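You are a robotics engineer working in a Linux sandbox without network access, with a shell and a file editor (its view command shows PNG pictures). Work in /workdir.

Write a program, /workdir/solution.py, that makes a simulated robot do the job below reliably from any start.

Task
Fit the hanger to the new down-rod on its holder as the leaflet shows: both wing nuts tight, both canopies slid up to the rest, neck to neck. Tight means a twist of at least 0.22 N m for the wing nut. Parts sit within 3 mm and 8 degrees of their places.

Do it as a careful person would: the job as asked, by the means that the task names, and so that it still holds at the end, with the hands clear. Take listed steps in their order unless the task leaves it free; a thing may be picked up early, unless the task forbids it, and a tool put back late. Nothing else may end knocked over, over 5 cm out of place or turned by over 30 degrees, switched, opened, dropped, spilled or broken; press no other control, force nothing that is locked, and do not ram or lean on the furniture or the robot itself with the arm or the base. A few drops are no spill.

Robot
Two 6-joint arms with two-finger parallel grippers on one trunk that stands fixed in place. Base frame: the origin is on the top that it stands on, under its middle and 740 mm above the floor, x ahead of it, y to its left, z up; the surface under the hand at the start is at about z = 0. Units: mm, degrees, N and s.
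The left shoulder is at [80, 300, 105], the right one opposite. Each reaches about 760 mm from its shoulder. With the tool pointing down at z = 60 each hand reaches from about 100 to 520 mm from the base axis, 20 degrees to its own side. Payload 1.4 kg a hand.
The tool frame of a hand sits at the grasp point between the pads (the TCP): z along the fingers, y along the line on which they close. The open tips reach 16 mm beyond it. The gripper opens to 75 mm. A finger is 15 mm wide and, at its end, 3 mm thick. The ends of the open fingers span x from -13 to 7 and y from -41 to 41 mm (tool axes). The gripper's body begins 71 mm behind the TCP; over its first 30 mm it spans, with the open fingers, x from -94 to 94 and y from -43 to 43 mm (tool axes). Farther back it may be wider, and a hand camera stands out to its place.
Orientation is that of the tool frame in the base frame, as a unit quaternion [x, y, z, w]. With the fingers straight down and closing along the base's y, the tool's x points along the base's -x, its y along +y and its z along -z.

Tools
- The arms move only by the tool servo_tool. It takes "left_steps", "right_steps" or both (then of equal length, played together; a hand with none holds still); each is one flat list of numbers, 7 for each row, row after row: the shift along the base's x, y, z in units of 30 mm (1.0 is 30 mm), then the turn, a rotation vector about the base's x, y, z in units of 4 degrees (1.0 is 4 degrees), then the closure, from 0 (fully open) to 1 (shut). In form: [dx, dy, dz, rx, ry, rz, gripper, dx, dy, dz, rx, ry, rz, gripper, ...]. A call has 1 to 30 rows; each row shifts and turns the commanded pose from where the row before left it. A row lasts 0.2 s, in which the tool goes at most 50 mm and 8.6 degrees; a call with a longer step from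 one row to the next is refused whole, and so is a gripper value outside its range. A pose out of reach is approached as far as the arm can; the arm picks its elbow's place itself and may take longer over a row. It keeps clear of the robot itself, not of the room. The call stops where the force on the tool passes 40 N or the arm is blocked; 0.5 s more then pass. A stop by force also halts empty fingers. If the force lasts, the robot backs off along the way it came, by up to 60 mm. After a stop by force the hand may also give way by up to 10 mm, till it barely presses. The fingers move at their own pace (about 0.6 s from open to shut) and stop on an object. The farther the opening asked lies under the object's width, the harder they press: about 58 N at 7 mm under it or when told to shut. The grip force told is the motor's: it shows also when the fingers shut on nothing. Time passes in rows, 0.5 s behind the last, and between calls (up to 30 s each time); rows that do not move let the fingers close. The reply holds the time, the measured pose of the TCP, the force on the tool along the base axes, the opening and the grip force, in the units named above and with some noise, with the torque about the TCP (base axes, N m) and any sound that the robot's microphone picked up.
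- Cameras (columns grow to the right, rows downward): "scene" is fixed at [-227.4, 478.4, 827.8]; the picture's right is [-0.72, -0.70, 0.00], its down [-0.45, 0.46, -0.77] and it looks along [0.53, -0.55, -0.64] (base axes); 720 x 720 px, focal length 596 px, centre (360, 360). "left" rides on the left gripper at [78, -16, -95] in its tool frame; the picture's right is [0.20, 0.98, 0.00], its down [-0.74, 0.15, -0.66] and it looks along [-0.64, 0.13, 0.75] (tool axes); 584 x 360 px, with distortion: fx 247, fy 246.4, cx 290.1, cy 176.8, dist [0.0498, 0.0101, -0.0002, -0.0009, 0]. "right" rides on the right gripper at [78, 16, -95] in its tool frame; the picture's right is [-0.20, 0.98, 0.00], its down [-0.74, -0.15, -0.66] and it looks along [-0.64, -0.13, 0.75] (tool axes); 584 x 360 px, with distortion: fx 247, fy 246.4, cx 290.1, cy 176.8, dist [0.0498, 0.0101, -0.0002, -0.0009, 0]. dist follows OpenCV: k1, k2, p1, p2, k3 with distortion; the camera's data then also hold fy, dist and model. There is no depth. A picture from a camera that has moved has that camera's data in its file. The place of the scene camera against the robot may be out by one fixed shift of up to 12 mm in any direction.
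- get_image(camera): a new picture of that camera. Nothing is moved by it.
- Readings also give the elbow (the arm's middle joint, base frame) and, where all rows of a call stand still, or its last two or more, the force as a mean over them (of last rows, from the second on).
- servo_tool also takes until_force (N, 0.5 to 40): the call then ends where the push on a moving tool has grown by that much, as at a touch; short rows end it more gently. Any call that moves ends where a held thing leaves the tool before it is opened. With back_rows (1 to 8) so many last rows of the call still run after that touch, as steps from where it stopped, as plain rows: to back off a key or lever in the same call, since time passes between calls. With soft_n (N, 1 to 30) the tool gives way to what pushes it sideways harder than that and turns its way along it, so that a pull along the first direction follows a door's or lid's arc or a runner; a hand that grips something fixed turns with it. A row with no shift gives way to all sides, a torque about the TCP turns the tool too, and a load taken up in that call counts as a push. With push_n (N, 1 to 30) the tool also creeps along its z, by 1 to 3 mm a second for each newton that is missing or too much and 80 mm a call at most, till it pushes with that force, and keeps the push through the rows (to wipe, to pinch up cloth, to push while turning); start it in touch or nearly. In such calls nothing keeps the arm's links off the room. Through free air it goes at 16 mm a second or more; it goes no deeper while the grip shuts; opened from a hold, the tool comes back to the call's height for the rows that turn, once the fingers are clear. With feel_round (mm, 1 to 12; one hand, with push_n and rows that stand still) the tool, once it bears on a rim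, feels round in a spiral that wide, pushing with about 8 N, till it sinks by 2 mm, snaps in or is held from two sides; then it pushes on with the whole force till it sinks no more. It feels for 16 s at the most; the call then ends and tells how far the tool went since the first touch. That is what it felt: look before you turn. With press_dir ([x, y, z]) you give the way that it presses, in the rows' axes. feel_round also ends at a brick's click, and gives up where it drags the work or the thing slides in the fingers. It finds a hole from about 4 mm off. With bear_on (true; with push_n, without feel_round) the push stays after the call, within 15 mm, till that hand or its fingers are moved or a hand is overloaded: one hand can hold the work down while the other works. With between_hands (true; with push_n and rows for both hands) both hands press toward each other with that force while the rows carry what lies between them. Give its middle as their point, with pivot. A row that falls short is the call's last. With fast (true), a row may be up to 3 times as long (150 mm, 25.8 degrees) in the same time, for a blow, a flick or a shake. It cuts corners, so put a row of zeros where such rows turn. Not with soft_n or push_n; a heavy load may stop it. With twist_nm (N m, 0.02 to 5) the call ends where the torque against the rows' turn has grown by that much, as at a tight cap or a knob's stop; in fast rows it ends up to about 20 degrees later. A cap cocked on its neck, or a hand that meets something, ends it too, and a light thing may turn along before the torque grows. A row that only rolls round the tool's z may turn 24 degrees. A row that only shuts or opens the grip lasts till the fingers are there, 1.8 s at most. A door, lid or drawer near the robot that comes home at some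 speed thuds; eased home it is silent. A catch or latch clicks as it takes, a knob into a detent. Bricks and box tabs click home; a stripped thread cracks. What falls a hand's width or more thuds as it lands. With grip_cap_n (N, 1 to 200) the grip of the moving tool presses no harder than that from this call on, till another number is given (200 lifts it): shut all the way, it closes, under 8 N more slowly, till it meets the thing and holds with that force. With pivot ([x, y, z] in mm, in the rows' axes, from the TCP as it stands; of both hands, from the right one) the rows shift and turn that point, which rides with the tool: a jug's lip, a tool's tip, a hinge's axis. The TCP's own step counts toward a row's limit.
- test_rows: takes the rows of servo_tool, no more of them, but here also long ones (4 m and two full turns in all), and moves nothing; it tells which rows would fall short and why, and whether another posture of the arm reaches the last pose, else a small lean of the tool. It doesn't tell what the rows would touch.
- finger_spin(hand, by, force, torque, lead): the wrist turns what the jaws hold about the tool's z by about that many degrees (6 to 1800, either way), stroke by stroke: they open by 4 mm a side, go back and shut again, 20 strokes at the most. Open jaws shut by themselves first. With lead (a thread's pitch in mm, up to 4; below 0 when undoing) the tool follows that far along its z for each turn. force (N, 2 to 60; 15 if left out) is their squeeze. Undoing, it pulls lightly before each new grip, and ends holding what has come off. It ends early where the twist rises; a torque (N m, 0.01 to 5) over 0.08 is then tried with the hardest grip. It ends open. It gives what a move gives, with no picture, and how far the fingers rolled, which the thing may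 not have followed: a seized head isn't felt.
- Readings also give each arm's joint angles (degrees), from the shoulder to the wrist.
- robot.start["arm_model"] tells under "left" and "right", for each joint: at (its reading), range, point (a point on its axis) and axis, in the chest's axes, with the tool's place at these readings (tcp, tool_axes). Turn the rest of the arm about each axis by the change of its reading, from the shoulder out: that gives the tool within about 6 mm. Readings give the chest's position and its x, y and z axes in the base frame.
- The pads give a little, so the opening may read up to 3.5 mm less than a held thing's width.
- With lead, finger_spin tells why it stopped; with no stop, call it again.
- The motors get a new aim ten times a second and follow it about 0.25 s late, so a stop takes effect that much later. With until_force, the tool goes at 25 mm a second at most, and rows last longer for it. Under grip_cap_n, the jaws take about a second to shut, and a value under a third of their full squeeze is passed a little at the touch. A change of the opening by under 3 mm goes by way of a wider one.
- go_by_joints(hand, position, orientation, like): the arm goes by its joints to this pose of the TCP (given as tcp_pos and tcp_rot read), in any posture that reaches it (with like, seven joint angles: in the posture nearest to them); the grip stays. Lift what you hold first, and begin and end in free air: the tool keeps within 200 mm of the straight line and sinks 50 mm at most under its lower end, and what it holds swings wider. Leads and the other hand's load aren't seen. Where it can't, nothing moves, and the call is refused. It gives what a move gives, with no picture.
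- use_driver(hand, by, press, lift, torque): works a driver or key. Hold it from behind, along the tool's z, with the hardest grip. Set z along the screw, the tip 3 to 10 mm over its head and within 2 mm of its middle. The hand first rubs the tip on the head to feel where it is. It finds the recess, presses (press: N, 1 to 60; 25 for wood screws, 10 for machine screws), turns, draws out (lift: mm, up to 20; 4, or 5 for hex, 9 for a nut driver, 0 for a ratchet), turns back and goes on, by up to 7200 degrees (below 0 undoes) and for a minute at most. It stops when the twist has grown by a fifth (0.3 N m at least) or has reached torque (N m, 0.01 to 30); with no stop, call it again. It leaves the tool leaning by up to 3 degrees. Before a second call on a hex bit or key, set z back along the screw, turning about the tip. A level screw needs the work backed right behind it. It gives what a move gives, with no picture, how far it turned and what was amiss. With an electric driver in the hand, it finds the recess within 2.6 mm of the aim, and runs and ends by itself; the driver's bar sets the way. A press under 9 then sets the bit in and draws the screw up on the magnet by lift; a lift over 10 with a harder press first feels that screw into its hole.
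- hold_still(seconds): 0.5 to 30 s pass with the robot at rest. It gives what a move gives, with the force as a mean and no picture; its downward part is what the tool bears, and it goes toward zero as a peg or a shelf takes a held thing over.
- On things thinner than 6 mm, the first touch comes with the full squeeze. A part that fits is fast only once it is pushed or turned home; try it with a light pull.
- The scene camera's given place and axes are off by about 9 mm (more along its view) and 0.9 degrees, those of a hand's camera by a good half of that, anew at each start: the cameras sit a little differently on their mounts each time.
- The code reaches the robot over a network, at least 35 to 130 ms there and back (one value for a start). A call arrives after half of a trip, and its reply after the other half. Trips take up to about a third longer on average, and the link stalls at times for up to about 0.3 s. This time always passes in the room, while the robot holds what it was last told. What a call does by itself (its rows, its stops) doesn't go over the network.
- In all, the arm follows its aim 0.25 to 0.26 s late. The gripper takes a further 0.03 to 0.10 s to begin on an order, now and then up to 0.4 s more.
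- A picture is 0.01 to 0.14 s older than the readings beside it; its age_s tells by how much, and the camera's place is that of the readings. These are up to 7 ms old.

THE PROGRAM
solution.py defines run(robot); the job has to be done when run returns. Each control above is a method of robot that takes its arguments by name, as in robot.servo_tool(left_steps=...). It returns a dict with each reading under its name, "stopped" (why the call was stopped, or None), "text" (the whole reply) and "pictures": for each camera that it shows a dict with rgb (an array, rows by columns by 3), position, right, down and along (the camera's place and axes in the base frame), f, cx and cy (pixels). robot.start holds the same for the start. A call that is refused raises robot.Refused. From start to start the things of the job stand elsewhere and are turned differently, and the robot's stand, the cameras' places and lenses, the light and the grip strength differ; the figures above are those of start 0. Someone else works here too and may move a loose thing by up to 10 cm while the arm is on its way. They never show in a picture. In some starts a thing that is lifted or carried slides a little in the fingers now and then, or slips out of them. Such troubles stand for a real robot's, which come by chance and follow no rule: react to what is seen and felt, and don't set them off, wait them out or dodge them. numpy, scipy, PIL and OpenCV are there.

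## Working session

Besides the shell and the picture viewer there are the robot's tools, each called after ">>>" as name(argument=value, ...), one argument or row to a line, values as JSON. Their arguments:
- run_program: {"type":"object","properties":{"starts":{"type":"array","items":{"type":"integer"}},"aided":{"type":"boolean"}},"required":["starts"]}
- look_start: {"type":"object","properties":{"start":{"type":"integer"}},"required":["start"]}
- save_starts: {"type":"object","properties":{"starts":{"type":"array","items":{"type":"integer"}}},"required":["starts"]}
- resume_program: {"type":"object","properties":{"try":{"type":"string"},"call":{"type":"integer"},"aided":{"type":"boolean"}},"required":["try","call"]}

Start 0 reads:
time_s: 0.0
left_tcp_pos: [399.4, 296.2, 129.9]
left_tcp_rot: [-0.004, 1.0, -0.004, 0.004]
left_contact_force: [-0.9, -0.8, 0.3]
left_torque: [0.0, -0.03, -0.01]
left_gripper_width: 75.0
left_gripper_force: 0.1
left_joint angles: [0.3, 24.7, 0.0, 73.2, 81.6, 89.5, 0.8]
left_elbow: [188.0, 299.3, 346.9]
right_tcp_pos: [398.7, -296.7, 130.9]
right_tcp_rot: [0.004, 1.0, 0.004, 0.003]
right_contact_force: [-0.3, -0.3, -0.1]
right_torque: [-0.03, -0.05, -0.03]
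right_gripper_width: 75.1
right_gripper_force: 0.1
right_joint angles: [0.2, 24.8, 0.0, 72.9, 81.9, 89.6, 0.7]
right_elbow: [192.6, -297.6, 344.4]
chest position: [0.1, 0.2, 105.0]
chest axes: [[1.0, 0.0, 0.0], [0.0, 1.0, 0.0], [0.0, 0.0, 1.0]]
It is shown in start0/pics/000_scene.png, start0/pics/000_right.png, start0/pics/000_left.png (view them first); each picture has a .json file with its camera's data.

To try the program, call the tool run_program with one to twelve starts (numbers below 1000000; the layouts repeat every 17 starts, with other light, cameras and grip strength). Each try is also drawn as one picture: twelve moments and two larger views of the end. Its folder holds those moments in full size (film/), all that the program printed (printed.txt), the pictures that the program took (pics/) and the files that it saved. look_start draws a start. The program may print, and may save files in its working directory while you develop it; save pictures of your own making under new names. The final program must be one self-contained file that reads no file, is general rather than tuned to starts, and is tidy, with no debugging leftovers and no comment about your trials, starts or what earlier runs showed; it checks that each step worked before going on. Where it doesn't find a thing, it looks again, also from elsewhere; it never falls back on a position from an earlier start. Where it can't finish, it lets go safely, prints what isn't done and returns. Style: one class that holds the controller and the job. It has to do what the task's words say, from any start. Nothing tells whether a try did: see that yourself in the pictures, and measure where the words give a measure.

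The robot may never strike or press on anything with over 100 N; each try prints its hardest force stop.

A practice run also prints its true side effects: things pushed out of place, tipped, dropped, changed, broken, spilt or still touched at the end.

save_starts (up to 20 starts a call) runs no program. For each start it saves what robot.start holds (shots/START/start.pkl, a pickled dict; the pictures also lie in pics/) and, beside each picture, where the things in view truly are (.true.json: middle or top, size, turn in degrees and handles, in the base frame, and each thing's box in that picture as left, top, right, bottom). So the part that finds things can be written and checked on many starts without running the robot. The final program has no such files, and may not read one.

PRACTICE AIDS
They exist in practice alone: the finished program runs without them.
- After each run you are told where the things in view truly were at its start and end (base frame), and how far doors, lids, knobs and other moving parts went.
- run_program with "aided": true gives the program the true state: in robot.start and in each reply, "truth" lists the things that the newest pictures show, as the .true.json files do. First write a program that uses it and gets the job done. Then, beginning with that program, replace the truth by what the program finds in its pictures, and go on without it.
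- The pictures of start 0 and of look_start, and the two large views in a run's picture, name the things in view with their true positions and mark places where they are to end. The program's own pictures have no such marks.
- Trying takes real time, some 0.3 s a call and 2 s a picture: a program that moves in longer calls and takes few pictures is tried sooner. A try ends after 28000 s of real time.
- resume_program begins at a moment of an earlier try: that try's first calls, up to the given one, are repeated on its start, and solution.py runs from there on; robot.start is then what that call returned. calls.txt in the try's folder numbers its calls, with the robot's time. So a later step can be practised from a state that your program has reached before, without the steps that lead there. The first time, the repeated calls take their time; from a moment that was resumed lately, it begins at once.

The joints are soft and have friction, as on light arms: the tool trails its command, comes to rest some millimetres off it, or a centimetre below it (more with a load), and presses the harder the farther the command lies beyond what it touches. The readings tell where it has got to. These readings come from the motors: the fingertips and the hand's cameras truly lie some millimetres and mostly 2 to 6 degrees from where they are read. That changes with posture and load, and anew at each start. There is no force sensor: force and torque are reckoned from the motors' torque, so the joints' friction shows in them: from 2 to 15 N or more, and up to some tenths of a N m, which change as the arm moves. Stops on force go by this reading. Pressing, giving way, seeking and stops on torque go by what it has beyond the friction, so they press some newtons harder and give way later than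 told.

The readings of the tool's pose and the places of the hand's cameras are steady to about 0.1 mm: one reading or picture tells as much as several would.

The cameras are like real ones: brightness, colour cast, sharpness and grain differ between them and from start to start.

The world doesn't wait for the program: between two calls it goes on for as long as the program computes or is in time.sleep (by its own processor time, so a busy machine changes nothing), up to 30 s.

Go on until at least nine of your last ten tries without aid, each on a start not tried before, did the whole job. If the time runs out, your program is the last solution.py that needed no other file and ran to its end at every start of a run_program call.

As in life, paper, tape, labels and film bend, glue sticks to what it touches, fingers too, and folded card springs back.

```bash
cd /workdir; ls -laR . | head -60; cat start0/pics/*.json; nproc; free -g; python3 -c "import sys,cv2,scipy,numpy;print(sys.version,cv2.__version__,scipy.__version__,numpy.__version__)"; pip list 2>/dev/null
```

```text
.:
total 16
drwxr-xr-x  4 agent agent 4096 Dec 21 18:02 .
drwxr-xr-x 22 root  root  4096 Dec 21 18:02 ..
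drwxr-xr-x  2 agent agent 4096 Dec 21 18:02 pics
drwxr-xr-x  3 agent agent 4096 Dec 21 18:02 start0

./pics:
total 8
drwxr-xr-x 2 agent agent 4096 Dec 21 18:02 .
drwxr-xr-x 4 agent agent 4096 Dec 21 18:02 ..

./start0:
total 12
drwxr-xr-x 3 agent agent 4096 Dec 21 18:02 .
drwxr-xr-x 4 agent agent 4096 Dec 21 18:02 ..
drwxr-xr-x 2 agent agent 4096 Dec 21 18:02 pics

./start0/pics:
total 1296
drwxr-xr-x 2 agent agent   4096 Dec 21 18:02 .
drwxr-xr-x 3 agent agent   4096 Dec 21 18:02 ..
-rw-r--r-- 1 agent agent    274 Jan  1  1970 000_left.json
-rw-r--r-- 1 agent agent 280513 Jan  1  1970 000_left.png
-rw-r--r-- 1 agent agent    275 Jan  1  1970 000_right.json
-rw-r--r-- 1 agent agent 258800 Jan  1  1970 000_right.png
-rw-r--r-- 1 agent agent    196 Jan  1  1970 000_scene.json
-rw-r--r-- 1 agent agent 760248 Jan  1  1970 000_scene.png
{"position": [321.2, 279.2, 224.6], "right": [-0.2117, 0.9773, -0.012], "down": [0.7311, 0.1665, 0.6617], "along": [0.6486, 0.1313, -0.7498], "f": 247.0, "cx": 290.1, "cy": 176.8, "fy": 246.4, "dist": [0.0498, 0.0101, -0.0002, -0.0009, 0], "model": "radial", "age_s": 0.084}{"position": [321.5, -280.7, 225.0], "right": [0.211, 0.9774, 0.0077], "down": [0.7326, -0.1633, 0.6607], "along": [0.6472, -0.1338, -0.7506], "f": 247.0, "cx": 290.1, "cy": 176.8, "fy": 246.4, "dist": [0.0498, 0.0101, -0.0002, -0.0009, 0], "model": "radial", "age_s": 0.077}{"position": [-227.4, 478.4, 827.8], "right": [-0.7185, -0.6956, 0.0], "down": [-0.447, 0.4617, -0.7662], "along": [0.5329, -0.5505, -0.6426], "f": 596.2, "cx": 360.0, "cy": 360.0, "age_s": 0.077}2
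               total        used        free      shared  buff/cache   available
Mem:               3           0           3           0           0           3
Swap:              0           0           0
3.13.15 (main, Aug  5 2026, 12:25:43) [GCC 15.3.0] 4.12.0 1.16.1 2.3.5
```

View /workdir/start0/pics/000_scene.png

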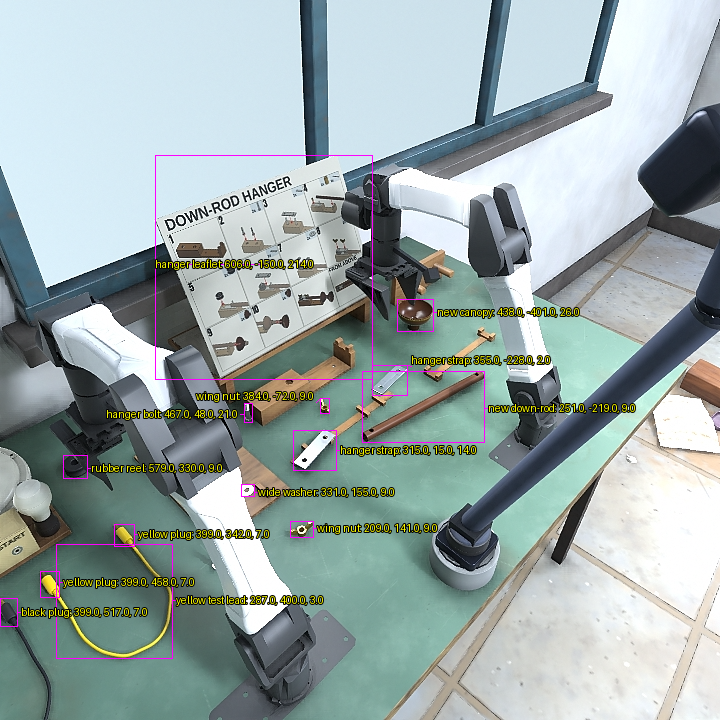

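View /workdir/start0/pics/000_left.png

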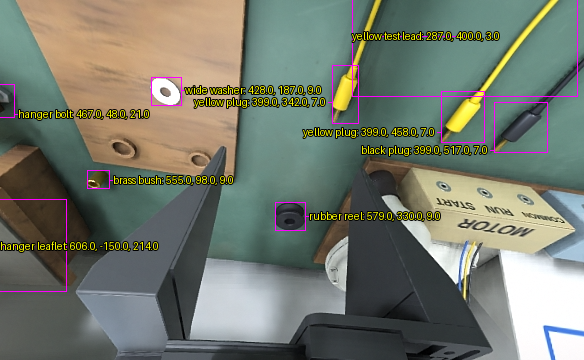

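View /workdir/start0/pics/000_right.png

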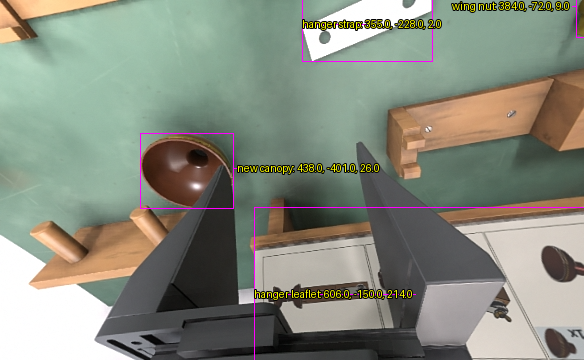

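>>> save_starts(
  starts=[0,1,2,3,4,5,6,7,8,9,10,11,12,13,14,15,16],
)

```text
shots/0: start.pkl, pics/000_scene.true.json, pics/000_right.true.json, pics/000_left.true.json
shots/1: start.pkl, pics/000_scene.true.json, pics/000_right.true.json, pics/000_left.true.json
shots/2: start.pkl, pics/000_scene.true.json, pics/000_right.true.json, pics/000_left.true.json
shots/3: start.pkl, pics/000_scene.true.json, pics/000_right.true.json, pics/000_left.true.json
shots/4: start.pkl, pics/000_scene.true.json, pics/000_right.true.json, pics/000_left.true.json
shots/5: start.pkl, pics/000_scene.true.json, pics/000_right.true.json, pics/000_left.true.json
shots/6: start.pkl, pics/000_scene.true.json, pics/000_right.true.json, pics/000_left.true.json
shots/7: start.pkl, pics/000_scene.true.json, pics/000_right.true.json, pics/000_left.true.json
shots/8: start.pkl, pics/000_scene.true.json, pics/000_right.true.json, pics/000_left.true.json
shots/9: start.pkl, pics/000_scene.true.json, pics/000_right.true.json, pics/000_left.true.json
shots/10: start.pkl, pics/000_scene.true.json, pics/000_right.true.json, pics/000_left.true.json
shots/11: start.pkl, pics/000_scene.true.json, pics/000_right.true.json, pics/000_left.true.json
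shots/12: start.pkl, pics/000_scene.true.json, pics/000_right.true.json, pics/000_left.true.json
shots/13: start.pkl, pics/000_scene.true.json, pics/000_right.true.json, pics/000_left.true.json
shots/14: start.pkl, pics/000_scene.true.json, pics/000_right.true.json, pics/000_left.true.json
shots/15: start.pkl, pics/000_scene.true.json, pics/000_right.true.json, pics/000_left.true.json
shots/16: start.pkl, pics/000_scene.true.json, pics/000_right.true.json, pics/000_left.true.json
```

>>> look_start(
  start=1,
)

```text
time_s: 0.0
left_tcp_pos: [236.5, 603.6, 104.2]
left_tcp_rot: [-0.004, 1.0, 0.0, -0.004]
left_contact_force: [1.1, 0.2, 0.2]
left_torque: [0.01, 0.0, 0.01]
left_gripper_width: 75.0
left_gripper_force: 0.1
left_joint angles: [-53.9, 23.3, 0.0, 81.2, 75.8, 90.3, -53.4]
left_elbow: [133.1, 400.0, 348.6]
right_tcp_pos: [399.5, -297.2, 131.0]
right_tcp_rot: [0.005, 1.0, 0.004, 0.004]
right_contact_force: [-0.8, 0.3, -0.8]
right_torque: [0.02, 0.0, 0.0]
right_gripper_width: 74.8
right_gripper_force: 0.1
right_joint angles: [0.2, 24.9, 0.0, 72.8, 82.0, 89.6, 0.8]
right_elbow: [191.7, -299.7, 346.6]
chest position: [-0.0, -0.1, 105.0]
chest axes: [[1.0, 0.0, 0.0], [0.0, 1.0, 0.0], [0.0, 0.0, 1.0]]
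pictures: runs/002_start1/pics/000_scene.png, runs/002_start1/pics/000_right.png, runs/002_start1/pics/000_left.png
```

```bash
cd /workdir; ls -R shots/0 runs; for c in scene left right; do echo $c; cat shots/0/pics/000_$c.true.json; echo; done; python3 -c "
import pickle
d=pickle.load(open('shots/0/start.pkl','rb'))
for k,v in d.items():
    if k=='pictures':
        for c,p in v.items(): print(c,{a:(b if a!='rgb' else b.shape) for a,b in p.items()})
    else: print(k,repr(v))
"
```

```text
runs:
002_start1

runs/002_start1:
pics

runs/002_start1/pics:
000_left.json
000_left.png
000_right.json
000_right.png
000_scene.json
000_scene.png

shots/0:
pics
start.pkl

shots/0/pics:
000_left.json
000_left.png
000_left.true.json
000_right.json
000_right.png
000_right.true.json
000_scene.json
000_scene.png
000_scene.true.json
scene
{"time_s": 0.0, "things": [{"name": "hanger bolt", "centre": [467.0, 48.0, 21.0], "size": [13.0, 15.0, 42.0], "yaw": 70.0, "tilt": 0, "foot_top_z": [0.0, 42.0], "box": [244, 403, 252, 422]}, {"name": "hanger strap", "centre": [315.0, 15.0, 14.0], "size": [94.0, 26.0, 3.0], "yaw": -77.0, "tilt": 0, "foot_top_z": [12.0, 15.0], "box": [293, 430, 336, 470]}, {"name": "new down-rod", "centre": [251.0, -219.0, 9.0], "size": [300.0, 19.0, 19.0], "yaw": 81.0, "tilt": 0, "foot_top_z": [0.0, 19.0], "box": [362, 371, 484, 442]}, {"name": "brass bush", "centre": [555.0, 98.0, 9.0], "size": [13.0, 13.0, 19.0], "yaw": 55.0, "tilt": 0, "foot_top_z": [0.0, 19.0]}, {"name": "rubber reel", "centre": [579.0, 330.0, 9.0], "size": [40.0, 40.0, 18.0], "yaw": -83.0, "tilt": 0, "foot_top_z": [0.0, 18.0], "box": [63, 455, 87, 478]}, {"name": "hanger strap", "centre": [355.0, -228.0, 2.0], "size": [94.0, 26.0, 3.0], "yaw": -81.0, "tilt": 0, "foot_top_z": [0.0, 3.0], "box": [372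, 365, 407, 395]}, {"name": "wide washer", "centre": [428.0, 187.0, 9.0], "size": [24.0, 24.0, 2.0], "yaw": -98.0, "tilt": 0, "foot_top_z": [8.0, 10.0]}, {"name": "wide washer", "centre": [331.0, 155.0, 9.0], "size": [24.0, 24.0, 2.0], "yaw": -66.0, "tilt": 0, "foot_top_z": [8.0, 10.0], "box": [241, 484, 254, 496]}, {"name": "new canopy", "centre": [438.0, -401.0, 26.0], "size": [52.0, 80.0, 80.0], "yaw": 11.0, "tilt": 90, "foot_top_z": [0.0, 52.0], "box": [397, 299, 433, 331]}, {"name": "wing nut", "centre": [209.0, 141.0, 9.0], "size": [39.0, 15.0, 18.0], "yaw": -107.0, "tilt": 0, "foot_top_z": [0.0, 18.0], "box": [290, 521, 313, 537]}, {"name": "wing nut", "centre": [384.0, -72.0, 9.0], "size": [39.0, 15.0, 18.0], "yaw": 161.0, "tilt": 0, "foot_top_z": [0.0, 18.0], "box": [320, 398, 329, 413]}, {"name": "yellow plug", "centre": [399.0, 342.0, 7.0], "size": [14.0, 13.0, 53.0], "yaw": -90.0, "tilt": 90, "foot_top_z": [0.0, 13.0], "box": [114, 524, 134, 546]}, {"name": "yellow test lead", "centre": [287.0, 400.0, 3.0], "corners": [[375.0, 458.0, 7.0], [234.0, 435.0, 2.0], [231.0, 369.0, 2.0], [375.0, 342.0, 7.0]], "top_z": 7.0, "box": [56, 544, 172, 658]}, {"name": "yellow plug", "centre": [399.0, 458.0, 7.0], "size": [14.0, 13.0, 53.0], "yaw": -90.0, "tilt": 90, "foot_top_z": [0.0, 13.0], "box": [40, 571, 59, 597]}, {"name": "hanger leaflet", "centre": [606.0, -150.0, 214.0], "size": [420.0, 165.0, 279.0], "yaw": -90.0, "tilt": 0, "foot_top_z": [74.0, 353.0], "box": [155, 155, 372, 379]}, {"name": "black plug", "centre": [399.0, 517.0, 7.0], "size": [14.0, 13.0, 53.0], "yaw": -90.0, "tilt": 90, "foot_top_z": [0.0, 13.0], "box": [0, 598, 17, 626]}]}
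left
{"time_s": 0.0, "things": [{"name": "hanger bolt", "centre": [467.0, 48.0, 21.0], "size": [13.0, 15.0, 42.0], "yaw": 70.0, "tilt": 0, "foot_top_z": [0.0, 42.0], "box": [-32, 84, 14, 117]}, {"name": "hanger strap", "centre": [315.0, 15.0, 14.0], "size": [94.0, 26.0, 3.0], "yaw": -77.0, "tilt": 0, "foot_top_z": [12.0, 15.0]}, {"name": "new down-rod", "centre": [251.0, -219.0, 9.0], "size": [300.0, 19.0, 19.0], "yaw": 81.0, "tilt": 0, "foot_top_z": [0.0, 19.0]}, {"name": "brass bush", "centre": [555.0, 98.0, 9.0], "size": [13.0, 13.0, 19.0], "yaw": 55.0, "tilt": 0, "foot_top_z": [0.0, 19.0], "box": [87, 170, 109, 188]}, {"name": "rubber reel", "centre": [579.0, 330.0, 9.0], "size": [40.0, 40.0, 18.0], "yaw": -83.0, "tilt": 0, "foot_top_z": [0.0, 18.0], "box": [275, 202, 305, 230]}, {"name": "hanger strap", "centre": [355.0, -228.0, 2.0], "size": [94.0, 26.0, 3.0], "yaw": -81.0, "tilt": 0, "foot_top_z": [0.0, 3.0]}, {"name": "wide washer", "centre": [428.0, 187.0, 9.0], "size": [24.0, 24.0, 2.0], "yaw": -98.0, "tilt": 0, "foot_top_z": [8.0, 10.0], "box": [151, 77, 181, 105]}, {"name": "wide washer", "centre": [331.0, 155.0, 9.0], "size": [24.0, 24.0, 2.0], "yaw": -66.0, "tilt": 0, "foot_top_z": [8.0, 10.0]}, {"name": "new canopy", "centre": [438.0, -401.0, 26.0], "size": [52.0, 80.0, 80.0], "yaw": 11.0, "tilt": 90, "foot_top_z": [0.0, 52.0]}, {"name": "wing nut", "centre": [209.0, 141.0, 9.0], "size": [39.0, 15.0, 18.0], "yaw": -107.0, "tilt": 0, "foot_top_z": [0.0, 18.0]}, {"name": "wing nut", "centre": [384.0, -72.0, 9.0], "size": [39.0, 15.0, 18.0], "yaw": 161.0, "tilt": 0, "foot_top_z": [0.0, 18.0]}, {"name": "yellow plug", "centre": [399.0, 342.0, 7.0], "size": [14.0, 13.0, 53.0], "yaw": -90.0, "tilt": 90, "foot_top_z": [0.0, 13.0], "box": [332, 65, 358, 123]}, {"name":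 "yellow test lead", "centre": [287.0, 400.0, 3.0], "corners": [[375.0, 458.0, 7.0], [234.0, 435.0, 2.0], [231.0, 369.0, 2.0], [375.0, 342.0, 7.0]], "top_z": 7.0, "box": [352, -22, 577, 96]}, {"name": "yellow plug", "centre": [399.0, 458.0, 7.0], "size": [14.0, 13.0, 53.0], "yaw": -90.0, "tilt": 90, "foot_top_z": [0.0, 13.0], "box": [441, 91, 484, 142]}, {"name": "hanger leaflet", "centre": [606.0, -150.0, 214.0], "size": [420.0, 165.0, 279.0], "yaw": -90.0, "tilt": 0, "foot_top_z": [74.0, 353.0], "box": [-34, 199, 66, 291]}, {"name": "black plug", "centre": [399.0, 517.0, 7.0], "size": [14.0, 13.0, 53.0], "yaw": -90.0, "tilt": 90, "foot_top_z": [0.0, 13.0], "box": [494, 102, 547, 152]}]}
right
{"time_s": 0.0, "things": [{"name": "hanger bolt", "centre": [467.0, 48.0, 21.0], "size": [13.0, 15.0, 42.0], "yaw": 70.0, "tilt": 0, "foot_top_z": [0.0, 42.0]}, {"name": "hanger strap", "centre": [315.0, 15.0, 14.0], "size": [94.0, 26.0, 3.0], "yaw": -77.0, "tilt": 0, "foot_top_z": [12.0, 15.0]}, {"name": "new down-rod", "centre": [251.0, -219.0, 9.0], "size": [300.0, 19.0, 19.0], "yaw": 81.0, "tilt": 0, "foot_top_z": [0.0, 19.0]}, {"name": "brass bush", "centre": [555.0, 98.0, 9.0], "size": [13.0, 13.0, 19.0], "yaw": 55.0, "tilt": 0, "foot_top_z": [0.0, 19.0]}, {"name": "rubber reel", "centre": [579.0, 330.0, 9.0], "size": [40.0, 40.0, 18.0], "yaw": -83.0, "tilt": 0, "foot_top_z": [0.0, 18.0]}, {"name": "hanger strap", "centre": [355.0, -228.0, 2.0], "size": [94.0, 26.0, 3.0], "yaw": -81.0, "tilt": 0, "foot_top_z": [0.0, 3.0], "box": [302, -11, 432, 61]}, {"name": "wide washer", "centre": [428.0, 187.0, 9.0], "size": [24.0, 24.0, 2.0], "yaw": -98.0, "tilt": 0, "foot_top_z": [8.0, 10.0]}, {"name": "wide washer", "centre": [331.0, 155.0, 9.0], "size": [24.0, 24.0, 2.0], "yaw": -66.0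, "tilt": 0, "foot_top_z": [8.0, 10.0]}, {"name": "new canopy", "centre": [438.0, -401.0, 26.0], "size": [52.0, 80.0, 80.0], "yaw": 11.0, "tilt": 90, "foot_top_z": [0.0, 52.0], "box": [140, 133, 233, 208]}, {"name": "wing nut", "centre": [209.0, 141.0, 9.0], "size": [39.0, 15.0, 18.0], "yaw": -107.0, "tilt": 0, "foot_top_z": [0.0, 18.0]}, {"name": "wing nut", "centre": [384.0, -72.0, 9.0], "size": [39.0, 15.0, 18.0], "yaw": 161.0, "tilt": 0, "foot_top_z": [0.0, 18.0], "box": [576, -27, 621, 37]}, {"name": "yellow plug", "centre": [399.0, 342.0, 7.0], "size": [14.0, 13.0, 53.0], "yaw": -90.0, "tilt": 90, "foot_top_z": [0.0, 13.0]}, {"name": "yellow test lead", "centre": [287.0, 400.0, 3.0], "corners": [[375.0, 458.0, 7.0], [234.0, 435.0, 2.0], [231.0, 369.0, 2.0], [375.0, 342.0, 7.0]], "top_z": 7.0}, {"name": "yellow plug", "centre": [399.0, 458.0, 7.0], "size": [14.0, 13.0, 53.0], "yaw": -90.0, "tilt": 90, "foot_top_z": [0.0, 13.0]}, {"name": "hanger leaflet", "centre": [606.0, -150.0, 214.0], "size": [420.0, 165.0, 279.0], "yaw": -90.0, "tilt": 0, "foot_top_z": [74.0, 353.0], "box": [254, 207, 621, 380]}, {"name": "black plug", "centre": [399.0, 517.0, 7.0], "size": [14.0, 13.0, 53.0], "yaw": -90.0, "tilt": 90, "foot_top_z": [0.0, 13.0]}]}
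stopped None
text 'time_s: 0.0\nleft_tcp_pos: [399.4, 296.2, 129.9]\nleft_tcp_rot: [-0.004, 1.0, -0.004, 0.004]\nleft_contact_force: [-0.9, -0.8, 0.3]\nleft_torque: [0.0, -0.03, -0.01]\nleft_gripper_width: 75.0\nleft_gripper_force: 0.1\nleft_joint angles: [0.3, 24.7, 0.0, 73.2, 81.6, 89.5, 0.8]\nleft_elbow: [188.0, 299.3, 346.9]\nright_tcp_pos: [398.7, -296.7, 130.9]\nright_tcp_rot: [0.004, 1.0, 0.004, 0.003]\nright_contact_force: [-0.3, -0.3, -0.1]\nright_torque: [-0.03, -0.05, -0.03]\nright_gripper_width: 75.1\nright_gripper_force: 0.1\nright_joint angles: [0.2, 24.8, 0.0, 72.9, 81.9, 89.6, 0.7]\nright_elbow: [192.6, -297.6, 344.4]\nchest position: [0.1, 0.2, 105.0]\nchest axes: [[1.0, 0.0, 0.0], [0.0, 1.0, 0.0], [0.0, 0.0, 1.0]]'
time_s 0.0
left_tcp_pos [399.4, 296.2, 129.9]
left_tcp_rot [-0.004, 1.0, -0.004, 0.004]
left_contact_force [-0.9, -0.8, 0.3]
left_torque [0.0, -0.03, -0.01]
left_gripper_width 75.0
left_gripper_force 0.1
left_joint angles [0.3, 24.7, 0.0, 73.2, 81.6, 89.5, 0.8]
left_elbow [188.0, 299.3, 346.9]
right_tcp_pos [398.7, -296.7, 130.9]
right_tcp_rot [0.004, 1.0, 0.004, 0.003]
right_contact_force [-0.3, -0.3, -0.1]
right_torque [-0.03, -0.05, -0.03]
right_gripper_width 75.1
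right_gripper_force 0.1
right_joint angles [0.2, 24.8, 0.0, 72.9, 81.9, 89.6, 0.7]
right_elbow [192.6, -297.6, 344.4]
chest position [0.1, 0.2, 105.0]
chest axes [[1.0, 0.0, 0.0], [0.0, 1.0, 0.0], [0.0, 0.0, 1.0]]
scene {'position': array([-227.4,  478.4,  827.8]), 'right': array([-0.7185, -0.6956,  0.    ]), 'down': array([-0.447 ,  0.4617, -0.7662]), 'along': array([ 0.5329, -0.5505, -0.6426]), 'f': 596.2, 'cx': 360.0, 'cy': 360.0, 'age_s': 0.077, 'rgb': (720, 720, 3)}
right {'position': array([ 321.5, -280.7,  225. ]), 'right': array([0.211 , 0.9774, 0.0077]), 'down': array([ 0.7326, -0.1633,  0.6607]), 'along': array([ 0.6472, -0.1338, -0.7506]), 'f': 247.0, 'cx': 290.1, 'cy': 176.8, 'fy': 246.4, 'dist': array([ 0.0498,  0.0101, -0.0002, -0.0009,  0.    ]), 'model': 'radial', 'age_s': 0.077, 'rgb': (360, 584, 3)}
left {'position': array([321.2, 279.2, 224.6]), 'right': array([-0.2117,  0.9773, -0.012 ]), 'down': array([0.7311, 0.1665, 0.6617]), 'along': array([ 0.6486,  0.1313, -0.7498]), 'f': 247.0, 'cx': 290.1, 'cy': 176.8, 'fy': 246.4, 'dist': array([ 0.0498,  0.0101, -0.0002, -0.0009,  0.    ]), 'model': 'radial', 'age_s': 0.084, 'rgb': (360, 584, 3)}
arm_model {'left': {'at': [0.27, 24.74, 0.0, 73.19, 81.6, 89.48, 0.77], 'range': [[-148.0, 173.0], [-88.0, 118.0], [0.0, 0.0], [2.0, 175.0], [-88.0, 88.0], [2.0, 178.0], [-118.0, 118.0]], 'point': [[60.0, 300.0, -40.9], [80.0, 299.9, 0.0], [80.0, 299.9, 0.0], [190.5, 299.4, 239.8], [441.4, 298.2, 265.4], [481.5, 298.0, 191.8], [442.3, 297.9, 156.1]], 'axis': [[0.0, 0.0, -1.0], [0.0047, 1.0, 0.0], [0.0, 0.0, 0.0], [0.0047, 1.0, 0.0], [0.0047, 1.0, 0.0], [1.0, -0.0047, 0.0082], [-0.0082, 0.0091, 0.9999]], 'slides': [False, False, False, False, False, False, False], 'tcp': [399.4, 296.3, 24.8], 'tool_axes': [[-0.9999,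 -0.0087, -0.0081], [-0.0086, 0.9999, -0.0092], [0.0082, -0.0091, -0.9999]]}, 'right': {'at': [0.25, 24.78, 0.0, 72.93, 81.95, 89.57, 0.73], 'range': [[-148.0, 173.0], [-88.0, 118.0], [0.0, 0.0], [2.0, 175.0], [-88.0, 88.0], [2.0, 178.0], [-118.0, 118.0]], 'point': [[60.0, -300.0, -40.9], [80.0, -299.9, 0.0], [80.0, -299.9, 0.0], [190.6, -299.4, 239.7], [441.5, -298.3, 266.4], [481.4, -298.2, 192.6], [442.1, -298.1, 157.1]], 'axis': [[0.0, 0.0, 1.0], [-0.0044, 1.0, 0.0], [0.0, 0.0, 0.0], [-0.0044, 1.0, 0.0], [-0.0044, 1.0, 0.0], [-1.0, -0.0044, -0.0061], [0.006, 0.0076, -1.0]], 'slides': [False, False, False, False, False, False, False], 'tcp': [398.9, -296.7, 25.8], 'tool_axes': [[-0.9999, 0.0084, -0.006], [0.0084, 0.9999, 0.0076], [0.006, 0.0076, -1.0]]}}
```

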